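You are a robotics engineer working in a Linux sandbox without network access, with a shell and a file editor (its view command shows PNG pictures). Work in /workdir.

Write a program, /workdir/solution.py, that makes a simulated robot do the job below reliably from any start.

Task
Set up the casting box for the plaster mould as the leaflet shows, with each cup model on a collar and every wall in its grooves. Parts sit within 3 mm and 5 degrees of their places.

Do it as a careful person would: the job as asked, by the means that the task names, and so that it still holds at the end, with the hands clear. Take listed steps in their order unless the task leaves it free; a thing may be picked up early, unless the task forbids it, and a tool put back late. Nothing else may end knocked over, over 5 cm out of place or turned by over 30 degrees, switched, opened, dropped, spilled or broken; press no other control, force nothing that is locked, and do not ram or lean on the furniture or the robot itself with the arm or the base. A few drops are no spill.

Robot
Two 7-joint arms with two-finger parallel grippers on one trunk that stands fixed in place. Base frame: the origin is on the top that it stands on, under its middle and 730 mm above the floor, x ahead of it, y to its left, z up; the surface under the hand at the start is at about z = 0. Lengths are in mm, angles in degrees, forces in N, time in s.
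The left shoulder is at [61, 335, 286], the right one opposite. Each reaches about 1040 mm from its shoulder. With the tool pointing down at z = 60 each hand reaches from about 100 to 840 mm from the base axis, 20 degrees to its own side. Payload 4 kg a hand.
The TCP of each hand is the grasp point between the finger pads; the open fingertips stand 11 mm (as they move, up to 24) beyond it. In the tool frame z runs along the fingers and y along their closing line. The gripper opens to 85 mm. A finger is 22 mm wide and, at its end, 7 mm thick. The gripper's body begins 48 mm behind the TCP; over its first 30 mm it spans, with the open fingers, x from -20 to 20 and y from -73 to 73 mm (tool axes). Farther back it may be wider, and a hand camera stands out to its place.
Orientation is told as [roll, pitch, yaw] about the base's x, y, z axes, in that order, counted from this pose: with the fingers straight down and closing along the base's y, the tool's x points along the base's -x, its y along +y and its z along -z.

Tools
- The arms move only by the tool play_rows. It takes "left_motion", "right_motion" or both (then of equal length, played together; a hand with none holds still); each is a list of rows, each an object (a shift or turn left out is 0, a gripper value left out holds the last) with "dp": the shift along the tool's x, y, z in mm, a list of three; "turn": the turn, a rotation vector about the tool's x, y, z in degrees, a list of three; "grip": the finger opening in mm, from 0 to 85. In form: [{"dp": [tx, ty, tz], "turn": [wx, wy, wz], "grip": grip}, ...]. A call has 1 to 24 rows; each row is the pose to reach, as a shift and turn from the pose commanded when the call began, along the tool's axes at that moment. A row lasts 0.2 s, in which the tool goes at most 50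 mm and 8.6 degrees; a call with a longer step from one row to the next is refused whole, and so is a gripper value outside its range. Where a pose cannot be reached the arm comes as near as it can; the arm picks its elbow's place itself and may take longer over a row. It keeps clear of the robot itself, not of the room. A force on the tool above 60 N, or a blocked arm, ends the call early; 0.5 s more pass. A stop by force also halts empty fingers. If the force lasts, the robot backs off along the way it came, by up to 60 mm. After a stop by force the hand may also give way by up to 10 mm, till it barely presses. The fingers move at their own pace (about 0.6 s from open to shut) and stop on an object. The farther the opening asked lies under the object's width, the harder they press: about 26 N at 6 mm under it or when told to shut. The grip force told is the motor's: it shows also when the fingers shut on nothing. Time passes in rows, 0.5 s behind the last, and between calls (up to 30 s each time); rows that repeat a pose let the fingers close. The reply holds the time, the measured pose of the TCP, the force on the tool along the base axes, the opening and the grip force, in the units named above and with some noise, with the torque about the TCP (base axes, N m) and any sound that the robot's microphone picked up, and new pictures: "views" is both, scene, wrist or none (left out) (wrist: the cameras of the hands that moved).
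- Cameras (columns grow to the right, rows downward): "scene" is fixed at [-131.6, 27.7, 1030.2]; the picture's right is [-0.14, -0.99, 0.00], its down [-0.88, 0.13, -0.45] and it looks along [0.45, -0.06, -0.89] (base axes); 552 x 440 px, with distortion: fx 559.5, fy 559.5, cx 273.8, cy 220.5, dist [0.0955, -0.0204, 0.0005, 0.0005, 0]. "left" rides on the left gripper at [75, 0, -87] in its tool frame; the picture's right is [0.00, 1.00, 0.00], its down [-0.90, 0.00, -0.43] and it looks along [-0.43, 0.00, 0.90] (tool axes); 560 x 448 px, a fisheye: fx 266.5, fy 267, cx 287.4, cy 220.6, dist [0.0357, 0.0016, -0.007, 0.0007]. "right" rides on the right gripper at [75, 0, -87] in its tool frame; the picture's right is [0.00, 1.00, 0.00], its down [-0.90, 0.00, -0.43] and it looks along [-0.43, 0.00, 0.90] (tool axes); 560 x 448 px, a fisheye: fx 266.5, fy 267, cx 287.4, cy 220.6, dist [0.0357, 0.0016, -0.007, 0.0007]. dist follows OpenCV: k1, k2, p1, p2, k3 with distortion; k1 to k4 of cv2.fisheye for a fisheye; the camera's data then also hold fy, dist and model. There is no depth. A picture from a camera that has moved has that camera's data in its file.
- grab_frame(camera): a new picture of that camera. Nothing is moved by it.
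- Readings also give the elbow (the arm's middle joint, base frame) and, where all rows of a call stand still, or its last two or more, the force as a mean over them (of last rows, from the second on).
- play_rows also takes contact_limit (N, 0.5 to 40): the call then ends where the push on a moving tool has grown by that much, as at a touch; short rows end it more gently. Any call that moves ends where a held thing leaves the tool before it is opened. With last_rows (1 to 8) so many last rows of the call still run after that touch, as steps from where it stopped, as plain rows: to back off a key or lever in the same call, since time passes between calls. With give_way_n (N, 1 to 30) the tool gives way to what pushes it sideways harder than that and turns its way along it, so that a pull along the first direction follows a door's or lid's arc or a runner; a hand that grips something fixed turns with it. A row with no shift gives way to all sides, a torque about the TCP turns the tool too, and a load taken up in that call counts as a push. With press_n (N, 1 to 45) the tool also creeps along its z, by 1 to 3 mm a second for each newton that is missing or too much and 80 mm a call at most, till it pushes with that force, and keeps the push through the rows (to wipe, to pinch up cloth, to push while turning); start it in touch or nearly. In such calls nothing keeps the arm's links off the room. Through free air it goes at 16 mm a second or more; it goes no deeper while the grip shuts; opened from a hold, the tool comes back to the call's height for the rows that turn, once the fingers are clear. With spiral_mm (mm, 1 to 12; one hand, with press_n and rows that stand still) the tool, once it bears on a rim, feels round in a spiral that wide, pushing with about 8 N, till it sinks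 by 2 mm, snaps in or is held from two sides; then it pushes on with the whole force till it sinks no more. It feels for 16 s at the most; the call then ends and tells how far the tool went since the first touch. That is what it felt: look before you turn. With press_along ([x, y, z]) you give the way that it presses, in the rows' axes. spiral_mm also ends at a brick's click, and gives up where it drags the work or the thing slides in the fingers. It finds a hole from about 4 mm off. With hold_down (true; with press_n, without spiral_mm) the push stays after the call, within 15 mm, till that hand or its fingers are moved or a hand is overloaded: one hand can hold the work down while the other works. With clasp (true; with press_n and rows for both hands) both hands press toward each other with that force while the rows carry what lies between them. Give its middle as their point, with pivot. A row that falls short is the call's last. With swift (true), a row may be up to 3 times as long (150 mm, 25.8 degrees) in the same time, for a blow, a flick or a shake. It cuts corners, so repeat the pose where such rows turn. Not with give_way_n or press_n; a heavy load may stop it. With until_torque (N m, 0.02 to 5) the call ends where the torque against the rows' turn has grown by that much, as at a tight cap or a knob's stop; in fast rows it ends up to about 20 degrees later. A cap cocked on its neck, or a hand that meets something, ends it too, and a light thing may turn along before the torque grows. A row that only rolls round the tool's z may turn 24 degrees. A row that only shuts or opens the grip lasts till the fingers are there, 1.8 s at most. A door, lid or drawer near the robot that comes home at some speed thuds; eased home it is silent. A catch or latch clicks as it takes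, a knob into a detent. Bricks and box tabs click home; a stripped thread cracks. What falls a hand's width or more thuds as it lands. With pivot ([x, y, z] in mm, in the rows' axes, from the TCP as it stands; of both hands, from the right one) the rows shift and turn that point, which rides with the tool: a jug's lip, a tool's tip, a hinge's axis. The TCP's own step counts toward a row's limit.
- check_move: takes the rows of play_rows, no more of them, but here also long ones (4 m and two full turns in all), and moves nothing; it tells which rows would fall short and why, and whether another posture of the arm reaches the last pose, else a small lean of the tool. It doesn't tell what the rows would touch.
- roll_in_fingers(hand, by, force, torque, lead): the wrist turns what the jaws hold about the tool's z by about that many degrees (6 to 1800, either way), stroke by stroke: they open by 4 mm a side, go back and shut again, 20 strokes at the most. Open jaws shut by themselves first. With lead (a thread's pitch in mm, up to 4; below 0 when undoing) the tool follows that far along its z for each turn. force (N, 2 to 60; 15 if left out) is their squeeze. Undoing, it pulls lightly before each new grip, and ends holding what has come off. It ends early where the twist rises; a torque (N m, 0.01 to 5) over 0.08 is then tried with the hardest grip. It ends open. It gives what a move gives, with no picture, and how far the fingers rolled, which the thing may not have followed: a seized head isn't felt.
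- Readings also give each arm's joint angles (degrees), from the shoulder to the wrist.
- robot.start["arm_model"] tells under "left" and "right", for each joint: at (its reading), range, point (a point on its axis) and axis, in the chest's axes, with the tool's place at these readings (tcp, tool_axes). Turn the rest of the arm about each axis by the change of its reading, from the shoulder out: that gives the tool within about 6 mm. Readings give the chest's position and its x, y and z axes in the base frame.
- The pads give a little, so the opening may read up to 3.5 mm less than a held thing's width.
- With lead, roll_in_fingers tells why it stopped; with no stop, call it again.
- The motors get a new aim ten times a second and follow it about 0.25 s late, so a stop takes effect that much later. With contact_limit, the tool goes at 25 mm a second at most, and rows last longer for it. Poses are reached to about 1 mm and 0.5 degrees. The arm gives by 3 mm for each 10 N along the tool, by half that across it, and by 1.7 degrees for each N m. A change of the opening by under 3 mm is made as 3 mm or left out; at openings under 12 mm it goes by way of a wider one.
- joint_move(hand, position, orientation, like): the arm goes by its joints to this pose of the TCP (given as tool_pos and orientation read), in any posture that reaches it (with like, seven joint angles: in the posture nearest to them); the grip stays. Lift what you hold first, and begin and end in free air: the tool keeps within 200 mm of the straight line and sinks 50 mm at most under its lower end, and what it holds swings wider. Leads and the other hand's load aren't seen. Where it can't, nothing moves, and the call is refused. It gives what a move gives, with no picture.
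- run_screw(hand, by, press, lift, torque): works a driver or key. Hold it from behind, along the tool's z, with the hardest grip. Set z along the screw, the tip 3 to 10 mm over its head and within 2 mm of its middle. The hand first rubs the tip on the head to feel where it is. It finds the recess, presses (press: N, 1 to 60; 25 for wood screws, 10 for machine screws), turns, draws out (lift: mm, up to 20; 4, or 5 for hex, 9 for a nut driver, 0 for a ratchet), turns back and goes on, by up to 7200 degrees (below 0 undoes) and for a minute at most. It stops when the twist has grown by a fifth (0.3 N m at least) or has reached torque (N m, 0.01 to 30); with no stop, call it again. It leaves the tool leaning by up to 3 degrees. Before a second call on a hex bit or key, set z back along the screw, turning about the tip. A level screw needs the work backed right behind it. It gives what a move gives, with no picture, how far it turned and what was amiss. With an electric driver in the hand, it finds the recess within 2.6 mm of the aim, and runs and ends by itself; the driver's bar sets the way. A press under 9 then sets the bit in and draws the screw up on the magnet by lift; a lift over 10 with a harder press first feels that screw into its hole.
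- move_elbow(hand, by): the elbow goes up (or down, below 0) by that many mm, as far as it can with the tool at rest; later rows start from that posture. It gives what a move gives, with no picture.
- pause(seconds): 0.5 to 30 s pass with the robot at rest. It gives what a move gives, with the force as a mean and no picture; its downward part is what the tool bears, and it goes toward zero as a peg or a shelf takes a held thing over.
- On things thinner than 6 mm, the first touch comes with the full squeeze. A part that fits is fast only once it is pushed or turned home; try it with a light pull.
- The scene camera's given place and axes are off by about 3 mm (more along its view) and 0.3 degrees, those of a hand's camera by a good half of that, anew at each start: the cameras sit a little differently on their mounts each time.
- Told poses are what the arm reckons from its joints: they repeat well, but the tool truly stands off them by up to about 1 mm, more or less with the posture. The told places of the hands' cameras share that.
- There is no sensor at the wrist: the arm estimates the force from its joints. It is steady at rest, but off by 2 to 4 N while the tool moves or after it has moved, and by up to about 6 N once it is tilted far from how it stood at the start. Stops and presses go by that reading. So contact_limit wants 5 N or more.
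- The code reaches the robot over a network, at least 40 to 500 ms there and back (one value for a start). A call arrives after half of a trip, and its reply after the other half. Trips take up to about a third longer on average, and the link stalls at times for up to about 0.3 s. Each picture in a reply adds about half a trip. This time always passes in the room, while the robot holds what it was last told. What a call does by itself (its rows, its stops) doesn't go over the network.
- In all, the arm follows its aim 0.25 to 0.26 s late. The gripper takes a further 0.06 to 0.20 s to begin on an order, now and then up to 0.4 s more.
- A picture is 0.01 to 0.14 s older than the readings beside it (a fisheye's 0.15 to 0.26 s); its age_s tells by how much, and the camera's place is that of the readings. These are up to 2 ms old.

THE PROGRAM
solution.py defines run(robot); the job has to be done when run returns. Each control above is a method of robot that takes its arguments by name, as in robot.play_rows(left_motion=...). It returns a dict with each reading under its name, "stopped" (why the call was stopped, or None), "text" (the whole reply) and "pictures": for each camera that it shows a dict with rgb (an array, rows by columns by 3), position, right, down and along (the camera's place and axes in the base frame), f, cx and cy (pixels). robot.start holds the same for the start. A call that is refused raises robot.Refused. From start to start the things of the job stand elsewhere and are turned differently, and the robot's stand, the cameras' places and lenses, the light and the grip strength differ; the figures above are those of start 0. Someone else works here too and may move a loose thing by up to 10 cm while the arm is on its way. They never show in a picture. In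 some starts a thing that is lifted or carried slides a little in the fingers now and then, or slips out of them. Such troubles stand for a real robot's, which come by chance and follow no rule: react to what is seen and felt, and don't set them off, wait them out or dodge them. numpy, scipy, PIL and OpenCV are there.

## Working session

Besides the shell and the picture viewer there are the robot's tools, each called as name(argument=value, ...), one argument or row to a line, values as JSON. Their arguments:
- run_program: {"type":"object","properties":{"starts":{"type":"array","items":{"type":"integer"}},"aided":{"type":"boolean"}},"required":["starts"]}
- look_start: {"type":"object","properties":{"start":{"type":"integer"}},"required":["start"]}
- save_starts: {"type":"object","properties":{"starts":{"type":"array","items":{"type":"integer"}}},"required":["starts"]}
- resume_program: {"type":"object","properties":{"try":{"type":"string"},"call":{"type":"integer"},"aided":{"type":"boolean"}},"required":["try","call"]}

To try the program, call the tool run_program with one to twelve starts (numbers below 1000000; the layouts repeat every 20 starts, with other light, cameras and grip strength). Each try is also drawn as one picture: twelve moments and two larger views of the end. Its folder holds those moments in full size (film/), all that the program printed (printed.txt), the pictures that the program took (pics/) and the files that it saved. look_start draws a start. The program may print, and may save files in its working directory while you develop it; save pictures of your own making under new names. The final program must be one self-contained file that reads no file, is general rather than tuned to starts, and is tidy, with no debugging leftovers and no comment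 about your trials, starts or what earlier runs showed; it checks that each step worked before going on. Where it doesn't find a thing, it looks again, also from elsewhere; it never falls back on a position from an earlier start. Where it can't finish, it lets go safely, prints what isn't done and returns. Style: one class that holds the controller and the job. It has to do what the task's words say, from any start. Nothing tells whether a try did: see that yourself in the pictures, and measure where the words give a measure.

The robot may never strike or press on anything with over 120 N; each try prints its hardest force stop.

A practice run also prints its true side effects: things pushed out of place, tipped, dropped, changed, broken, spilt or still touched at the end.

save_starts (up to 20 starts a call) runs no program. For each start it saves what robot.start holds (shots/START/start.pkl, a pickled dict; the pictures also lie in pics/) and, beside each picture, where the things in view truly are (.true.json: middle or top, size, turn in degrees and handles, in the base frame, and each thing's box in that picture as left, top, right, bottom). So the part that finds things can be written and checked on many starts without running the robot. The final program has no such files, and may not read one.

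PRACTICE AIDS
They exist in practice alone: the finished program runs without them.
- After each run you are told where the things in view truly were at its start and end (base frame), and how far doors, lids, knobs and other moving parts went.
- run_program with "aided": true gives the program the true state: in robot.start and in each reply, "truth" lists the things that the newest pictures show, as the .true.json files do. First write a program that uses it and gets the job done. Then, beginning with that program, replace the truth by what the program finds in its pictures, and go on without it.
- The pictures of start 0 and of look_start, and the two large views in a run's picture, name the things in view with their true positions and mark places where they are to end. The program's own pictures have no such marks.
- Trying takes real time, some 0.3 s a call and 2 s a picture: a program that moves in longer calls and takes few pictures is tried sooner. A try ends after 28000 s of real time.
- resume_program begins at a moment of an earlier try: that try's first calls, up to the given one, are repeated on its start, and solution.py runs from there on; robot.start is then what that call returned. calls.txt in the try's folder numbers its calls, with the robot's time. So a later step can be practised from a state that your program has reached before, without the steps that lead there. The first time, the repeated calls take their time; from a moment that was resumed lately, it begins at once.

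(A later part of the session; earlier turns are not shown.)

```bash
cd /workdir; wc -l src/*.py devtail.py solution.py; ls runs | tail -20; cat src/g_job.py
```

```text
   135 src/a_geometry.py
   170 src/b_shapes.py
   205 src/c_vision.py
   165 src/d_search.py
    91 src/e_arm.py
    70 src/f_plan.py
   540 src/g_job.py
    29 devtail.py
  1405 solution.py
  2810 total
012_start10
012_start14
012_start15
012_start17
012_start2
012_start3
012_start6
012_start7
013_start0
013_start3
014_start0
014_start14
014_start3
014_start6
015_start21
015_start26
015_start3
015_start31
015_start35
015_start37


# ---------------------------------------------------------------- the job

SAFE_HEIGHT = 152.0
STANDOFF = 60.0
HOVER = 18.0
UNSEEN_SLIDE = 25.0
SIDES = {"left": 1, "right": -1}
LOOKOUTS = (("left", 280, 20, 90), ("left", 320, 250, 90), ("left", 320, 380, -90), ("left", 300, 130, -90),
            ("right", 280, 40, -90), ("right", 300, -170, -90), ("right", 300, -380, -90), ("right", 300, -380, 90),
            ("right", 300, -100, 90))
MOST_SETBACKS = 6
SWIVELS = (0, 20, -20, 40, -40, 60, -60)
SEARCH_ORDER = ("long wall", "short wall", "collar", "red cup", "tie bar", "post", "grey cup")


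class CastingBoxJob:
    """Drives the two arms through the leaflet's steps. A RuntimeError stands for a step that has to be done anew."""

    def __init__(self, robot):
        self.robot = robot
        self.state = robot.start
        self.arms = {hand: make_arm(robot.start, hand) for hand in HANDS}
        self.aims = {hand: self.tool(hand) for hand in HANDS}
        self.mounts = {hand: inverse(self.tool(hand)) @ told_camera(robot.start["pictures"][hand]) for hand in HANDS}
        self.steps = make_places()
        self.places = [place for step in self.steps for place in step]
        self.board = self.base = self.held = None
        self.parts, self.bays, self.tried, self.parked = [], [], [], set()
        self.active = HANDS[0]

    # ------------------------------------------------------------ readings

    def tool(self, hand):
        pose = shift(*self.state[f"{hand}_tool_pos"])
        pose[:3, :3] = Rotation.from_euler("xyz", self.state[f"{hand}_orientation"], degrees=True).as_matrix()
        return pose @ TOOL_DOWN

    def opening(self, hand):
        return float(np.clip(self.state[f"{hand}_grip_width"], 0, 86))

    def view(self, hand):
        return make_view(self.state["pictures"][hand], self.tool(hand), self.opening(hand), self.mounts[hand])

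    def is_holding(self, hand, kind):
        return -3.5 < self.opening(hand) - GRASPS[kind].width < 2.0

    # ------------------------------------------------------------ what stands in the way

    def room(self):
        frame = shift(NEAREST_BOARD) if self.board is None else shift(*self.board[:2, 3])
        return [(frame, body) for body in (SHELF, *BRACKETS, LEAFLET)] + [(np.eye(4), body) for body in MAST]

    def fixtures(self):
        return self.room() + [(shift(*arm.points[0, :2]), body) for arm in self.arms.values() for body in ARM_FOOT]

    def things(self, without=None):
        return [solid for part in self.parts if part is not without for solid in solids_of(part.kind, part.pose)]

    def blockers(self, without=None):
        return self.things(without) + solids_of("base", self.base)

    def body(self, hand):
        """Points on the hand and on what it holds, in the tool frame."""
        points = hand_shape(round(self.opening(hand))).skin
        if self.held and self.held.hand == hand:
            points = np.vstack([points, carry(self.held.grip, SHAPES[self.held.kind].skin)])
        return points

    # ------------------------------------------------------------ moves

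    def play(self, hand, poses, grip=None, look=False, **options):
        """Plays rows through poses on a line, and tells whether all were played. Only a contact limit may end them."""
        start, goal = self.aims[hand], poses[-1]
        rows = [{"dp": step[:3].tolist(), "turn": step[3:].tolist()}
                for step in (step_between(start, pose) for pose in poses + [goal] * look)]
        if grip is not None:
            rows[0]["grip"] = float(np.clip(grip, 0, 85))
        self.state = self.robot.play_rows(**{f"{hand}_motion": rows}, views="wrist" if look else "none", **options)
        if self.state["stopped"] and "contact_limit" in options:
            way, gone = (goal - start)[:3, 3], (self.tool(hand) - start)[:3, 3]
            self.aims[hand] = between(start, goal, np.clip(gone @ way / (way @ way), 0, 1))
            self.check_hold(hand)
            return False
        self.check_arrival(hand, goal)
        return True

    def check_hold(self, hand):
        if self.held and self.held.hand == hand and not self.is_holding(hand, self.held.kind):
            kind, self.held = self.held.kind, None
            raise RuntimeError(f"the {kind} has slipped out of the fingers")

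    def check_arrival(self, hand, goal):
        short = self.state["stopped"] or np.linalg.norm((self.tool(hand) - goal)[:3, 3]) > 6
        self.aims[hand] = self.tool(hand) if short else goal
        self.check_hold(hand)
        if short:
            raise RuntimeError(f"the {hand} hand fell short: {self.state['stopped'] or 'out of reach'}")

    def slide(self, hand, goal, pace=30.0, **options):
        """Moves the hand straight to the goal, by about so many mm a row."""
        step = step_between(self.aims[hand], goal)
        count = int(min(22, max(np.linalg.norm(step[:3]) / pace, np.linalg.norm(step[3:]) / 5.0))) + 1
        return self.play(hand, [between(self.aims[hand], goal, (row + 1) / count) for row in range(count)], **options)

    def look(self, hand):
        self.slide(hand, self.aims[hand], look=True)
        return self.view(hand)

    def raised(self, pose, points):
        """The pose, lifted as far as is needed for the points that ride on it to clear everything on the table."""
        return shift(z=max(0.0, SAFE_HEIGHT - carry(pose, points)[:, 2].min())) @ pose

    def rise(self, hand):
        above = self.raised(self.aims[hand], self.body(hand))
        if above[2, 3] > self.aims[hand][2, 3] + 3:
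            self.slide(hand, above)

    def postures(self, hand, goals):
        """Joint angles for each of the goals, all with the same swivel, that keep the arm off the room; or None."""
        arm, room = self.arms[hand], self.room()
        for swivel in SWIVELS:
            found = []
            for goal in goals:
                angles = elbow_up(arm, goal, swivel)
                if angles is None and swivel == 0:
                    return None
                if angles is None or link_clearance(arm, angles, room) < 10:
                    break
                found.append(angles)
            else:
                return found
        return None

    def travel(self, hand, goal, onward=()):
        """Takes the hand by its joints to a pose above everything on the table, from which it can slide onward."""
        self.rise(hand)
        arm, body, room, fixtures = self.arms[hand], self.body(hand)[::3], self.room(), self.fixtures()

        def margin(angles):
            points = carry(forward(arm, angles)[0], body)
            return min(points[:, 2].min() - (SAFE_HEIGHT - 10), clearances(points, fixtures, 15).min() - 12,
                       link_clearance(arm, angles, room) - 8)

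        ends = self.postures(hand, [goal, *onward])
        way = ends and route(arm, np.array(self.state[f"{hand}_joint angles"], float), ends[0], margin)
        if not way:
            raise RuntimeError(f"the {hand} hand finds no clear way")
        self.parked.discard(hand)
        for angles in way:
            pose = goal if angles is ends[0] else forward(arm, angles)[0]
            orientation = Rotation.from_matrix((pose @ TOOL_DOWN)[:3, :3]).as_euler("xyz", degrees=True)
            self.state = self.robot.joint_move(hand=hand, position=pose[:3, 3].tolist(),
                                               orientation=orientation.tolist(), like=angles.tolist())
            self.check_arrival(hand, pose)

    def park(self, hand):
        if hand not in self.parked:
            self.travel(hand, tool_pose(290, SIDES[hand] * 520, 190, SIDES[hand] * 100))
            self.parked.add(hand)

    def take_turn(self, hand):
        """Gets the other hand out of this one's way."""
        self.park(HANDS[1 - HANDS.index(hand)])
        self.active = hand

    def look_from(self, hand, x, y, yaw, height=200):
        self.take_turn(hand)
        if self.opening(hand) < 80:
            self.rise(hand)
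            self.slide(hand, self.aims[hand], grip=85)
        poses = [tool_pose(x, y, height, yaw + extra) for extra in (0, 25, -25)]
        self.travel(hand, next((pose for pose in poses if self.postures(hand, [pose])), poses[0]))
        return self.look(hand)

    def look_at(self, point, yaw=90):
        """A picture from above a point, by the hand that works there."""
        hand = self.active if abs(point[1]) < 150 else HANDS[int(point[1] < 0)]
        return self.look_from(hand, np.clip(point[0], 270, self.board[0, 3] + 20), np.clip(point[1], -520, 520), yaw, 180)

    # ------------------------------------------------------------ keeping track of the parts

    def set_base(self, pose):
        self.base = pose
        for part in self.parts:
            if part.seat is not None:
                part.pose = pose @ part.seat

    def track_base(self, view, blockers=()):
        """Fits the base to one picture, and tells whether it was there."""
        sights = [sight(view, self.things() + list(blockers))]
        found = fit("base", self.base, sights, (3, 3, 1, 0.5, 0.5, 2), (4, 4, 0, 0, 0, 2))
        print("   base", step_between(self.base, found.pose), round(found.support, 2), found.count)
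        if found.support > CONVINCING and found.count > 60:
            self.set_base(found.pose)
            return True
        return False

    def missing(self, kind):
        return sum(place.kind == kind for place in self.places) - sum(part.kind == kind for part in self.parts)

    def refit(self, part, views, search=6):
        """Fits a loose part anew near its last pose; None where the views don't show that place."""
        return identify(part.kind, stances(part.kind, part.pose, self.board), views, self.blockers(part), search)

    def forget(self, part):
        self.parts = [other for other in self.parts if other is not part]
        for place in self.places:
            place.part = None if place.part is part else place.part

    def update(self, views):
        """Checks the base and the loose parts against new pictures, and searches these for what is missing."""
        found = identify("base", stances("base", self.base, self.board), views, self.things(), 3)
        if found and found.support < CONVINCING + 0.1 and found.count > 200:
            for pose in discover("base", 1, views, self.board, []):
                self.set_base(pose @ turn(z=180 * (pose[:3, 0] @ self.base[:3, 0] < 0)))
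        for part in [part for part in self.parts if part.seat is None]:
            found = self.refit(part, views)
            if found and found.support < CONVINCING:
                print("   gone", part.kind, part.pose[:3, 3], round(found.support, 2), found.count)
                self.forget(part)
            elif found:
                part.pose = found.pose
        for kind in filter(self.missing, SEARCH_ORDER):
            for pose in discover(kind, self.missing(kind), views, self.board, self.blockers() + self.bays * ("wall" not in kind)):
                print("   found", kind, pose[:3, 3], round(tilt_of(pose)))
                self.parts.append(Record(kind=kind, pose=pose, seat=None))
                self.bays += [(pose, HOLDER_BAY)] * ("wall" in kind)

    def survey(self):
        """Calibrates the cameras, and finds the board, the base and the parts."""
        NOTE("survey")
        for hand in HANDS:
            if self.aims[hand][2, 3] > 230:
                self.slide(hand, shift(x=-70) @ self.aims[hand])
                self.slide(hand, shift(z=215 - self.aims[hand][2, 3]) @ self.aims[hand])
        views = [self.look_from(*lookout) for lookout in LOOKOUTS]
        for hand in HANDS:
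            calibrate([view for view in views if view.mount is self.mounts[hand]])
        boards = proposals("board", views, 0.0, True, 1, np.arange(81, 99.1, 0.75))
        bases = boards and discover("base", 1, views, boards[0], [])
        if not bases:
            raise RuntimeError("the base is not to be seen")
        self.base = stained_end_first(bases[0], views)
        self.board = fit("board", boards[0], [sight(view, self.blockers()) for view in views],
                         (5, 5, 0.1, 0.02, 0.02, 1), (4, 4, 0, 0, 0, 0)).pose
        print("board", self.board[:3, 3], yaw_of(self.board), "base", self.base[:3, 3], yaw_of(self.base))
        self.update(views)

    def search(self, spot):
        """Looks at a spot from two sides, and then from farther and farther lookouts until no part is missing."""
        NOTE("search")
        views = [self.look_at(spot, yaw) for yaw in (90, -90)]
        self.update(views)
        for lookout in sorted(LOOKOUTS, key=lambda lookout: np.linalg.norm(lookout[1:3] - spot[:2])):
            if any(map(self.missing, SEARCH_ORDER)):
                views.append(self.look_from(*lookout))
                self.update(views)

    # ------------------------------------------------------------ planning

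    def stations(self, pose, opening, load):
        """The poses that the hand passes on its way down to this one, empty, and up again with its load."""
        skin, standoff = hand_shape(round(opening)).skin, pose @ shift(z=-STANDOFF)
        above, lifted = self.raised(standoff, skin), self.raised(pose, np.vstack([skin, load]))
        return [above, pose, lifted, standoff, between(standoff, above, 0.5), between(pose, lifted, 0.5)]

    def effort(self, hand, pose, opening, load, limit):
        """What speaks against taking the hand down to this pose; infinite where that comes to the limit."""
        skin = hand_shape(round(opening)).skin
        stations = self.stations(pose, opening, load)
        lifted, standoff = stations[2:4]
        if clearances(carry(pose, skin), [(np.eye(4), TABLE), (self.board, BOARD_AND_MARGIN)], 2).min() < 1.5:
            return np.inf
        obstacles, gaps = self.blockers() + self.bays + self.fixtures(), 14.0
        for passed in (pose, between(pose, standoff, 0.3), standoff, between(pose, lifted, 0.2),
                       between(pose, lifted, 0.5), lifted):
            gaps = np.minimum(gaps, clearances(carry(passed, skin), obstacles, 14))
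            if gaps.min() < 1.5 or 1.5 * (14 - gaps).sum() > limit:
                return np.inf
        postures = self.postures(hand, stations)
        if not postures:
            return np.inf
        strain = max(0.4 * max(0, abs(angles[6]) - 130) + max(0, angles[3] - 134) + 0.2 * abs(angles[2]) +
                     max(0, 40 - angles[3]) for angles in postures)
        repeats = sum(hand == other and (np.abs(step_between(pose, tried)) < 20).all() for other, tried in self.tried)
        return 1.5 * (14 - gaps).sum() + strain + 15 * repeats

    def best_seat(self, hand, kind, grip, places, limit=np.inf):
        """The least effort, the place and the heading for a part that sits in the tool by this grip."""
        best, load = (np.inf, None, None), carry(grip, SHAPES[kind].skin)
        for place in places:
            for heading in place.headings:
                if best[0] > 2:
                    pose = self.base @ seat_of(place) @ turn(z=heading) @ inverse(grip)
                    effort = self.effort(hand, pose, GRASPS[kind].width + 10, load, min(limit, best[0]))
                    best = (effort, place, heading) if effort < best[0] else best
        return best

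    def plan(self, places):
        """Chooses one of the loose parts for these places, the hand, the grasp and the place; None if there is none."""
        options = [(way.cost + 0.25 * max(0.0, -SIDES[hand] * part.pose[1, 3]) + 10 * (hand in self.parked), part, hand, way)
                   for part in self.parts if part.seat is None and part.kind in [place.kind for place in places]
                   for way in GRASPS[part.kind].ways for hand in HANDS]
        best, seats = Record(cost=np.inf), {}
        for cost, part, hand, way in sorted(options, key=lambda option: option[0]):
            form, grip = SHAPES[part.kind], inverse(way.tool)
            key = (part.kind, hand, way.lean, way.offset, way.heading * bool(form.period))
            if cost + seats.get(key, (0,))[0] < best.cost - 3:
                cost += self.effort(hand, part.pose @ way.tool, GRASPS[part.kind].width + 16, carry(grip, form.skin),
                                    best.cost - cost)
                if cost < best.cost - 3:
                    if key not in seats:
                        seats[key] = self.best_seat(hand, part.kind, grip, [p for p in places if p.kind == part.kind])
                    if cost + seats[key][0] < best.cost:
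                        best = Record(cost=cost + seats[key][0], part=part, hand=hand, way=way)
        return best if best.cost < np.inf else None

    # ------------------------------------------------------------ one part

    def check_surroundings(self, view, spot):
        """Makes sure that the loose parts round a spot still stand where they did."""
        for part in self.parts:
            if part.seat is None and np.linalg.norm(part.pose[:3, 3] - spot) < 220:
                found = self.refit(part, [view], 3)
                if found and found.count > 60 and found.support < CONVINCING - 0.1:
                    print("   other", part.kind, part.pose[:3, 3], round(found.support, 2), found.count)
                    raise RuntimeError(f"a {part.kind} is not where it was")

    def check_part(self, hand, part, search):
        """Fits the part to the newest picture, and makes sure that it hasn't moved."""
        found = self.refit(part, [self.view(hand)], search)
        print("   part", *([step_between(part.pose, found.pose), round(found.support, 2), found.count] if found else []))
        if not found or found.support < CONVINCING - 0.1:
            raise RuntimeError(f"the {part.kind} is not where it was")
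        if not SHAPES[part.kind].period:
            found.pose = found.pose @ turn(z=yaw_of(inverse(found.pose) @ part.pose))
        step, part.pose = step_between(part.pose, found.pose), found.pose
        if np.linalg.norm(step[:3]) > 5 or np.linalg.norm(step[3:]) > 8:
            raise RuntimeError(f"the {part.kind} has moved")

    def pick(self, plan):
        hand, part, grasp, width = plan.hand, plan.part, plan.way.tool, GRASPS[plan.part.kind].width
        NOTE("approach " + part.kind)
        self.take_turn(hand)
        self.tried.append((hand, part.pose @ grasp))
        above, *onward = self.stations(part.pose @ grasp, width + 16, carry(inverse(grasp), SHAPES[part.kind].skin))
        self.travel(hand, above, onward)
        self.check_surroundings(self.look(hand), part.pose[:3, 3])
        self.slide(hand, part.pose @ grasp @ shift(z=-STANDOFF), grip=width + 16, look=True)
        self.check_part(hand, part, 8)
        self.slide(hand, part.pose @ grasp @ shift(z=5 - STANDOFF), 3)
        if not self.slide(hand, part.pose @ grasp, 5, contact_limit=10, look=True):
            raise RuntimeError(f"the fingers met something at the {part.kind}")
        self.check_part(hand, part, 4)
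        if np.linalg.norm(step_between(self.tool(hand), part.pose @ grasp)[:3]) > 1.5:
            self.slide(hand, part.pose @ grasp, 3)
        grip = inverse(self.tool(hand)) @ part.pose
        NOTE("grip " + part.kind)
        self.slide(hand, self.aims[hand], grip=width - 12)
        print("   grip", step_between(inverse(grasp), grip), self.opening(hand))
        if not self.is_holding(hand, part.kind):
            raise RuntimeError(f"the fingers missed the {part.kind}")
        self.forget(part)
        self.held = Record(kind=part.kind, hand=hand, grip=squared(grip, inverse(grasp)), pads=plan.way.pads,
                           origin=part.pose)
        self.slide(hand, shift(z=25) @ self.aims[hand], 8)

    def track_held(self, view):
        """Fits the held part to the picture, since it may slide down between the pads. A wall shows too little."""
        held = self.held
        if "wall" not in held.kind:
            found = fit(held.kind, held.grip, [sight(view, self.blockers(), view.tool)], (1.5, 0.5, 4, 0.1, 0.5, 0.1),
                        (2, 0, 12, 0, 0, 0), held.pads)
            print("   held", step_between(held.grip @ held.pads, found.pose @ held.pads), round(found.support, 2), found.count)
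            if found.support > CONVINCING:
                held.grip = found.pose

    def height_over(self, seat):
        return step_between(seat, self.tool(self.held.hand) @ self.held.grip)[2]

    def lower(self, seat, entry):
        """Lowers the held part along the axis of a seat, and tells whether it got there.

        Where a chamfer pushes the hand aside, the way down goes on from there.
        """
        held, height = self.held, entry + 4
        start = seat @ shift(z=height) @ inverse(held.grip)
        self.slide(held.hand, shift(*8 * seat[:3, 2]) @ start, 3)
        self.slide(held.hand, start, 3)
        for _ in range(4):
            drops = [*np.arange(1.5, min(7.5, height), 1.5),
                     *np.linspace(min(7.5, height), height + 1.5, int(min(17, height / 2.5)) + 2)]
            before = step_between(seat, self.tool(held.hand) @ held.grip)
            free = self.play(held.hand, [shift(*-drop * seat[:3, 2]) @ start for drop in drops], contact_limit=8)
            print("   lower", before, step_between(seat, self.tool(held.hand) @ held.grip), free, self.state[f"{held.hand}_wrist_force"])
            if not 2.0 < self.height_over(seat) < min(height, entry) - 1.0:
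                break
            start, height = self.tool(held.hand), self.height_over(seat)
        if self.height_over(seat) > 2.0:
            self.track_held(self.look(held.hand))
        return self.height_over(seat) < (UNSEEN_SLIDE if "wall" in held.kind else 2.5)

    def insert(self, places):
        """Sets the held part into the best of the places."""
        held = self.held
        hand = held.hand
        _, place, heading = self.best_seat(hand, held.kind, held.grip, [p for p in places if p.kind == held.kind])
        if place is None:
            raise RuntimeError(f"the {held.kind} can't be set in as it is held")

        def seat():
            return self.base @ seat_of(place) @ turn(z=heading)

        def hover():
            return seat() @ shift(z=place.entry + HOVER) @ inverse(held.grip)

        NOTE("carry " + held.kind)
        self.travel(hand, self.raised(hover(), self.body(hand)), [seat() @ inverse(held.grip)])
        for aside in (0, 0, 1.3, -1.3):
            NOTE("hover " + held.kind)
            self.slide(hand, hover(), look=True)
            view = self.view(hand)
            self.track_held(view)
            hidden = solids_of(held.kind, view.tool @ held.grip)
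            if not self.track_base(view, hidden):
                raise RuntimeError("the base is not where it was")
            self.inspect([(view, self.base)], place.posts, hidden)
            NOTE("lower " + held.kind)
            if self.lower(seat() @ shift(*aside * held.pads[:3, 0]), place.entry):
                return self.release(place, heading)
            climb = place.entry + HOVER - self.height_over(seat())
            self.slide(hand, shift(*climb * seat()[:3, 2]) @ self.aims[hand], 8)
        raise RuntimeError(f"the {held.kind} doesn't go home")

    def let_go(self):
        """Opens the fingers, and draws the hand back from the part that it has set down."""
        held, hand = self.held, self.held.hand
        part, self.held = Record(kind=held.kind, pose=self.tool(hand) @ held.grip, seat=None), None
        self.parts.append(part)
        self.slide(hand, self.aims[hand], grip=GRASPS[held.kind].width + 10)
        self.slide(hand, self.aims[hand] @ shift(z=-STANDOFF), 15)
        return part

    def release(self, place, heading):
        NOTE("release " + place.kind)
        hand, part = self.held.hand, self.let_go()
        place.part, part.seat = part, seat_of(place) @ turn(z=heading)
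        part.pose = self.base @ part.seat
        self.slide(hand, self.aims[hand], grip=85, look=True)
        view = self.view(hand)
        if not self.track_base(view) or self.inspect([(view, self.base)], [place]):
            self.check_box()

    def put_back(self):
        NOTE("put back")
        held = self.held
        goal = held.origin @ inverse(held.grip)
        self.travel(held.hand, self.raised(goal, self.body(held.hand)), [goal])
        self.slide(held.hand, shift(z=35) @ goal)
        self.slide(held.hand, shift(z=-3) @ goal, 2.5, contact_limit=8)
        self.let_go()

    def inspect(self, looks, places, hidden=()):
        """Fits the parts in these places to (view, pose of the base) pairs; gives the places that look wrong."""
        wrong = []
        for place in places:
            part = place.part
            sights = [sight(view, self.blockers(part) + list(hidden), base) for view, base in looks]
            found = fit(part.kind, part.seat, sights, (2, 2, 1, 0.5, 0.5, 2), (2, 2, 6 * (len(looks) > 1), 0, 0, 0))
            print("   seat", part.kind, step_between(place.seat, found.pose), round(found.support, 2), found.count)
            if found.count > 40:
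                distance, angle = misfit(place, found.pose)
                if found.support > CONVINCING:
                    part.seat, part.pose = found.pose, self.base @ found.pose
                if found.support < CONVINCING or distance > 3 or angle > 5:
                    wrong.append(place)
        return wrong

    def check_box(self):
        """Looks at the box from two sides. A part that is not in its place counts as loose again."""
        NOTE("check")
        looks = []
        for yaw in (90, -90):
            view = self.look_at(self.base[:3, 3], yaw)
            if not self.track_base(view):
                raise RuntimeError("the base is not where it was")
            looks.append((view, self.base))
        for place in self.inspect(looks, [place for place in self.places if place.part]):
            print("WRONG", place.kind)

    # ------------------------------------------------------------ the whole job

    def next_places(self):
        """The open places of the first step that isn't done. Posts go in from the side where the board bears the base."""
        places = next(filter(None, ([place for place in step if place.part is None] for step in self.steps)), [])
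        if places and places[0].kind == "post":
            return [min(places, key=lambda place: board_edge(self.board, (self.base @ place.seat)[:2, 3])[0])]
        return places

    def build(self):
        if self.base is None:
            self.survey()
        while places := self.next_places():
            plan = self.plan(places)
            if plan is None:
                raise RuntimeError(f"no {places[0].kind} is within reach")
            print(plan.part.kind, plan.hand, plan.part.pose[:3, 3], "lean", round(plan.way.lean), "cost", round(plan.cost), self.state["time"])
            self.pick(plan)
            self.insert(places)
            if all(place.part for step in self.steps if step[0].kind == places[0].kind for place in step):
                self.check_box()

    def recover(self):
        """Frees the hand, and looks anew at where it was."""
        NOTE("recover")
        hand, spot = self.active, self.aims[self.active][:3, 3]
        if self.held:
            self.put_back()
        elif spot[2] < SAFE_HEIGHT:
            self.slide(hand, self.aims[hand] @ shift(z=-30), 10)
        if self.base is not None:
            self.search(spot)

    def run(self):
        for setbacks in range(MOST_SETBACKS):
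            try:
                if setbacks:
                    self.recover()
                self.build()
                break
            except (RuntimeError, self.robot.Refused) as error:
                print("SETBACK", error)
        for hand in HANDS:
            self.park(hand)


def run(robot):
    CastingBoxJob(robot).run()
```

```bash
cd /workdir; cat src/a_geometry.py src/b_shapes.py
```

```text
"""Sets up the casting box: collars, cup models, corner posts, walls and tie bars, in the leaflet's order.

Every part is found by fitting a model of its edges to the pictures of the hand cameras. Poses are 4 x 4
matrices; lengths are in mm and angles in degrees. A part's frame lies in the middle of its underside.
"""
from functools import lru_cache
from itertools import product
from types import SimpleNamespace as Record

import cv2
import numpy as np
from scipy.ndimage import gaussian_filter1d
from scipy.spatial import ConvexHull
from scipy.spatial.transform import Rotation

HANDS = ("left", "right")
UP = np.array([0.0, 0.0, 1.0])
TOOL_DOWN = np.diag([-1.0, 1.0, -1.0, 1.0])


# ---------------------------------------------------------------- poses and convex solids

def shift(x=0.0, y=0.0, z=0.0):
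    pose = np.eye(4)
    pose[:3, 3] = x, y, z
    return pose


def turn(x=0.0, y=0.0, z=0.0):
    """The pose of a rotation vector."""
    pose = np.eye(4)
    pose[:3, :3] = cv2.Rodrigues(np.radians([x, y, z]))[0]
    return pose


def inverse(pose):
    result = np.eye(4)
    result[:3, :3] = pose[:3, :3].T
    result[:3, 3] = -pose[:3, :3].T @ pose[:3, 3]
    return result


def carry(pose, points):
    return np.asarray(points, float) @ pose[:3, :3].T + pose[:3, 3]


def rotation_of(pose):
    return Rotation.from_matrix(pose[:3, :3]).as_rotvec(degrees=True)


def nudged(pose, step):
    """The pose after a shift and a turn along its own axes."""
    return pose @ shift(*step[:3]) @ turn(*step[3:])


def step_between(start, end):
    relative = inverse(start) @ end
    return np.r_[relative[:3, 3], rotation_of(relative)]


def between(start, end, share):
    return nudged(start, share * step_between(start, end))


def unit(vectors):
    return vectors / (np.linalg.norm(vectors, axis=-1, keepdims=True) + 1e-12)


def tilt_of(pose):
    return np.degrees(np.arccos(np.clip(pose[2, 2], -1, 1)))


def yaw_of(pose):
    return np.degrees(np.arctan2(pose[1, 0], pose[0, 0]))


def solid(corners, bevels=()):
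    """The convex body round some points, as planes whose normals point outward.

    Bevels are the normals of further planes that touch it, to make distances from an edge truer.
    """
    corners = np.asarray(corners, float)
    planes = np.unique(ConvexHull(corners).equations.round(5), axis=0)
    planes = np.vstack([planes, *[np.r_[normal, -(corners @ normal).max()] for normal in map(unit, np.array(bevels))]])
    middle = (corners.min(0) + corners.max(0)) / 2
    return Record(corners=corners, normals=planes[:, :3], offsets=planes[:, 3], middle=middle,
                  radius=np.linalg.norm(corners - middle, axis=1).max())


def box(xs, ys, zs, bevels=()):
    return solid(list(product(xs, ys, zs)), bevels)


def revolved(profile, x=0.0, y=0.0):
    angles = np.radians(np.arange(0, 360, 22.5))
    return solid([(x + r * np.cos(a), y + r * np.sin(a), z) for r, z in profile for a in angles])


def gap(body, points):
    """How far the points lie outside the solid; never too much, and below 0 inside it."""
    return (points @ body.normals.T + body.offsets).max(axis=-1)


def crosses(body, points, eye, margin):
    """Which sight lines from the points to the eye pass through the solid, grown by the margin."""
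    height = points @ body.normals.T + body.offsets - margin
    rise = (eye - points) @ body.normals.T
    share = -height / np.where(np.abs(rise) < 1e-9, 1e-9, rise)
    enters = np.where(rise < -1e-9, share, 0.0).max(axis=1)
    leaves = np.where(rise >= -1e-9, share, 1.0).min(axis=1)
    return np.maximum(enters, 0.0) < np.minimum(leaves, 1.0)


def skin(body, spacing):
    """Points spread over the surface of a solid."""
    low, high = body.corners.min(0), body.corners.max(0)
    axes = [np.linspace(a, b, int((b - a) / spacing) + 2) for a, b in zip(low, high)]
    points = np.stack(np.meshgrid(*axes), -1).reshape(-1, 3)
    heights = points @ body.normals.T + body.offsets
    depth = heights.max(axis=1)
    points = points - depth[:, None] * body.normals[heights.argmax(axis=1)]
    keep = (np.abs(depth) < 0.55 * spacing) & (gap(body, points) < 0.5)
    return np.vstack([body.corners, points[keep]])


def clearances(points, obstacles, enough):
    """The least distance from the points to each of the (pose, solid) obstacles, up to what is enough."""
    low, high = points.min(0), points.max(0)
    least = np.full(len(obstacles), float(enough))
    for index, (pose, body) in enumerate(obstacles):
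        middle = carry(pose, body.middle)
        if np.linalg.norm(middle - np.clip(middle, low, high)) < body.radius + enough:
            near = points[((points - middle) ** 2).sum(axis=1) < (body.radius + enough) ** 2]
            least[index] = gap(body, carry(inverse(pose), near)).min(initial=enough)
    return least

# ---------------------------------------------------------------- the parts and the hand

BOARD = Record(length=840.0, width=300.0, top=12.0)
BASE = Record(length=250.0, width=174.0, top=20.0, floor=9.0, socket=27.3, socket_x=97.4, socket_y=59.5,
              pin_x=41.0, pin_radius=4.85, pin_top=48.0)
COLLAR = Record(radius=28.0, height=14.0, hole=5.3)
POST = Record(half=13.0, height=97.0, chamfer=2.0, groove=5.0, groove_depth=7.0, pin=-2.0, pin_radius=4.0,
              pin_top=111.0)
WALL = Record(long=182.0, short=106.0, thickness=6.0, height=84.0)
HOLDER = Record(floor=12.0, bay=((-62, 62), (-30, 30), (-12, 21)))
BAR = Record(hole_x=62.0, hole=4.5, end=11.5, height=13.0, half=8.0)
RED_PROFILE = ((23.9, 0), (23.8, 16), (23.2, 24), (21.8, 32), (19.4, 40), (15.5, 47), (13.1, 48), (12.3, 51))
GREY_PROFILE = ((24, 0), (23.8, 16), (23.3, 22), (20.8, 28), (17.8, 33), (12.3, 36), (9, 37), (8.9, 40))


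def line(start, end, spacing):
    """Samples of a straight edge, as rows of place and direction; its very ends are left out."""
    start, end = np.array(start, float), np.array(end, float)
    length = np.linalg.norm(end - start)
    trim = min(1.5, length / 3) / length
    shares = np.linspace(trim, 1 - trim, max(2, round(length / spacing)))[:, None]
    return np.hstack([start + shares * (end - start), np.tile((end - start) / length, (len(shares), 1))])


def loop(corners, z, spacing):
    return np.vstack([line((*a, z), (*b, z), spacing) for a, b in zip(corners, corners[1:] + corners[:1])])


def rectangle(half_x, half_y, x=0.0, y=0.0):
    return [(x - half_x, y - half_y), (x + half_x, y - half_y), (x + half_x, y + half_y), (x - half_x, y + half_y)]


def circle(radius, z, count, x=0.0, y=0.0):
    angles = np.linspace(0, 2 * np.pi, count, endpoint=False)
    cos, sin = np.cos(angles), np.sin(angles)
    return np.column_stack([x + radius * cos, y + radius * sin, z + 0 * cos, -sin, cos, 0 * cos])


def uprights(corners, low, high, spacing):
    return np.vstack([line((*corner, low), (*corner, high), spacing) for corner in corners])


def flank(profile, spacing, x=0.0, y=0.0):
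    """Samples of a turned surface, as rows of axis x, axis y, radius, height and the normal's two parts."""
    rows = []
    for (r0, z0), (r1, z1) in zip(profile, profile[1:]):
        length = np.hypot(r1 - r0, z1 - z0)
        count = max(1, round(length / spacing))
        rows += [(x, y, r0 + share * (r1 - r0), z0 + share * (z1 - z0), (z1 - z0) / length, (r0 - r1) / length)
                 for share in (np.arange(count) + 0.5) / count]
    return np.array(rows)


def shape(solids, edges, tint, period, flanks=(), girth=None):
    """A part's model.

    The tint is the logarithm of red over green and of green over blue. The part looks alike, or nearly, when it is
    turned by the period; 0 stands for a round one. The girth is its outline from above, where its edges don't give it.
    """
    edges = np.vstack(edges)
    return Record(solids=solids, edges=edges, tint=np.array(tint), leeway=0.21 + 0.2 * np.hypot(*tint), period=period,
                  flanks=np.vstack([np.zeros((0, 6)), *flanks]), girth=edges if girth is None else np.vstack(girth),
                  skin=np.vstack([skin(body, max(5.0, body.radius / 20)) for body in solids]))


def board_shape():
    x, y = BOARD.length / 2, BOARD.width / 2
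    return shape([box((-x, x), (-y, y), (0, BOARD.top))], [loop(rectangle(x, y), BOARD.top, 6)], (0.08, 0.17), 180)


def base_shape():
    x, y = BASE.length / 2, BASE.width / 2
    pin = ((BASE.pin_radius, BASE.top), (BASE.pin_radius, BASE.pin_top))
    top = [loop(rectangle(x, y), BASE.top, 3)]
    top += [loop(rectangle(BASE.socket / 2, BASE.socket / 2, a * BASE.socket_x, b * BASE.socket_y), BASE.top, 4)
            for a, b in product((-1, 1), repeat=2)]
    pins = [circle(BASE.pin_radius, BASE.pin_top - 1, 12, a * BASE.pin_x) for a in (-1, 1)]
    return shape([box((-x, x), (-y, y), (0, BASE.top))] + [revolved(pin, a * BASE.pin_x) for a in (-1, 1)],
                 [*top, *pins, loop(rectangle(x, y), 0, 8)], (-0.28, -0.05), 180,
                 [flank(pin, 4, a * BASE.pin_x) for a in (-1, 1)], top)


def collar_shape():
    profile = ((COLLAR.radius, 0), (COLLAR.radius, COLLAR.height))
    rims = [circle(radius, z, count) for z in (COLLAR.height, 0) for radius, count in
            ((COLLAR.radius, 72), (COLLAR.hole, 20))]
    return shape([revolved(profile)], rims, (0.11, 0.75), 0, [flank(profile, 3)], rims[:3])


def cup_shape(profile, tint):
    foot, top = circle(*profile[0], 60), circle(*profile[-1], 36)
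    return shape([revolved(profile)], [foot, top], tint, 0, [flank(profile, 1.5)], [foot, circle(*profile[2], 60)])


def post_shape():
    """The grooves lie in the faces toward +x and +y."""
    h, g, d = POST.half, POST.groove, POST.half - POST.groove_depth
    top = [(-h, -h), (h, -h), (h, -g), (d, -g), (d, g), (h, g), (h, h), (g, h), (g, d), (-g, d), (-g, h), (-h, h)]
    pin = ((POST.pin_radius, POST.height), (POST.pin_radius, POST.pin_top))
    edges = [loop(top, POST.height, 1.5), loop(rectangle(h, h), POST.chamfer, 1.5),
             uprights(rectangle(h, h), POST.chamfer, POST.height, 4),
             circle(POST.pin_radius, POST.pin_top - 0.7, 12, POST.pin, POST.pin)]
    return shape([box((-h, h), (-h, h), (0, POST.height)), revolved(pin, POST.pin, POST.pin)], edges, (-0.02, -0.02),
                 90, [flank(pin, 3, POST.pin, POST.pin)], [loop(rectangle(h, h), z, 2) for z in (0, POST.height)])


def wall_shape(length):
    x, y = length / 2, WALL.thickness / 2
    top = [loop(rectangle(x, y), WALL.height, 3)]
    top += [line((a * x, -y, WALL.height), (a * x, y, WALL.height), 0.6) for a in (-1, 1)]
    return shape([box((-x, x), (-y, y), (0, WALL.height))], [*top, uprights(rectangle(x, y), 20, WALL.height, 4)],
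                 (-0.03, -0.04), 180, girth=top)


def bar_shape():
    end = ((BAR.end, 0), (BAR.end, BAR.height))
    x = BAR.hole_x - np.sqrt(BAR.end ** 2 - BAR.half ** 2)
    edges = [line((-x, y, z), (x, y, z), 3) for y in (-BAR.half, BAR.half) for z in (0, BAR.height)]
    for side in (-BAR.hole_x, BAR.hole_x):
        rims = np.vstack([circle(BAR.end, z, 36, side) for z in (0, BAR.height)])
        edges += [rims[np.abs(rims[:, 0]) > x + 1], circle(BAR.hole, BAR.height, 20, side)]
    solids = [box((-x, x), (-BAR.half, BAR.half), (0, BAR.height))]
    return shape(solids + [revolved(end, side) for side in (-BAR.hole_x, BAR.hole_x)], edges, (0.77, 0.13), 180)


SHAPES = {"board": board_shape(), "base": base_shape(), "collar": collar_shape(),
          "red cup": cup_shape(RED_PROFILE, (0.45, 0.26)), "grey cup": cup_shape(GREY_PROFILE, (-0.03, -0.07)),
          "post": post_shape(), "long wall": wall_shape(WALL.long), "short wall": wall_shape(WALL.short),
          "tie bar": bar_shape()}


def solids_of(kind, pose):
    return [(pose, body) for body in SHAPES[kind].solids]


def fingertip(opening):
    """How far the fingertips stand beyond the TCP; they swing on links."""
    return 11.0 + 0.95 * (np.sqrt(57.15 ** 2 - (opening / 2 - 4.9) ** 2) - 43.0)


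@lru_cache(maxsize=None)
def hand_shape(opening):
    """The hand in the tool frame. Its camera sees the solids called jaws."""
    g, tip = opening / 2, fingertip(opening)
    elbow = (62.0 + 0.07 * (85 - opening), -87.0 + 0.27 * (85 - opening))
    outer = [(g + 3, tip - 39), (g + 14, tip - 38), (g + 33, tip - 49), (g + 33, tip - 57), (elbow[0] + 7, elbow[1]),
             (elbow[0], elbow[1] - 8), (30, -92)]
    inner = [(g + 1, tip - 46), (g + 16, tip - 46), (21, -80), (5, -80)]
    jaws = [box((-20, 20), (-24, 24), (-102, -50)), box((-20, 20), (-38, 38), (-102, -60))]
    for side in (-1, 1):
        jaws += [box((-11, 11), (side * g, side * (g + 7)), (tip - 40, tip)),
                 box((-9, 9), (side * (g + 6), side * (g + 14)), (tip - 42, tip - 7)),
                 solid([(x, side * y, z) for y, z in outer for x in (-14, 14)]),
                 solid([(x, side * y, z) for y, z in inner for x in (-20, 20)])]
    body = [revolved(((39, -100), (42, -250))), box((58, 94), (-16, 16), (-116, -84)),
            box((30, 62), (-6, 6), (-128, -100)), box((-59, -35), (-22, 22), (-122, -84)),
            box((30, 80), (-48, 48), (-170, -140))]
    return Record(jaws=jaws, skin=np.vstack([skin(b, 6.0) for b in jaws] + [skin(b, 12.0) for b in body]))



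def pads_shape(opening):
    """The edges of the wide open finger pads that the hand's camera sees best, in the tool frame."""
    g, edges = opening / 2 + 0.4, []
    for side in (-1, 1):
        inner, outer = side * g, side * (g + 6.5)
        edges += [line((-7, inner, 11.9), (7, inner, 11.9), 1), line((-11.4, inner, -24), (-11.4, inner, 4), 1.5),
                  line((9.7, inner, 9.85), (9.7, outer, 9.85), 0.5), line((10.7, outer, -2), (10.7, outer, 8), 1)]
    return Record(solids=[], edges=np.vstack(edges), flanks=np.zeros((0, 6)))
```

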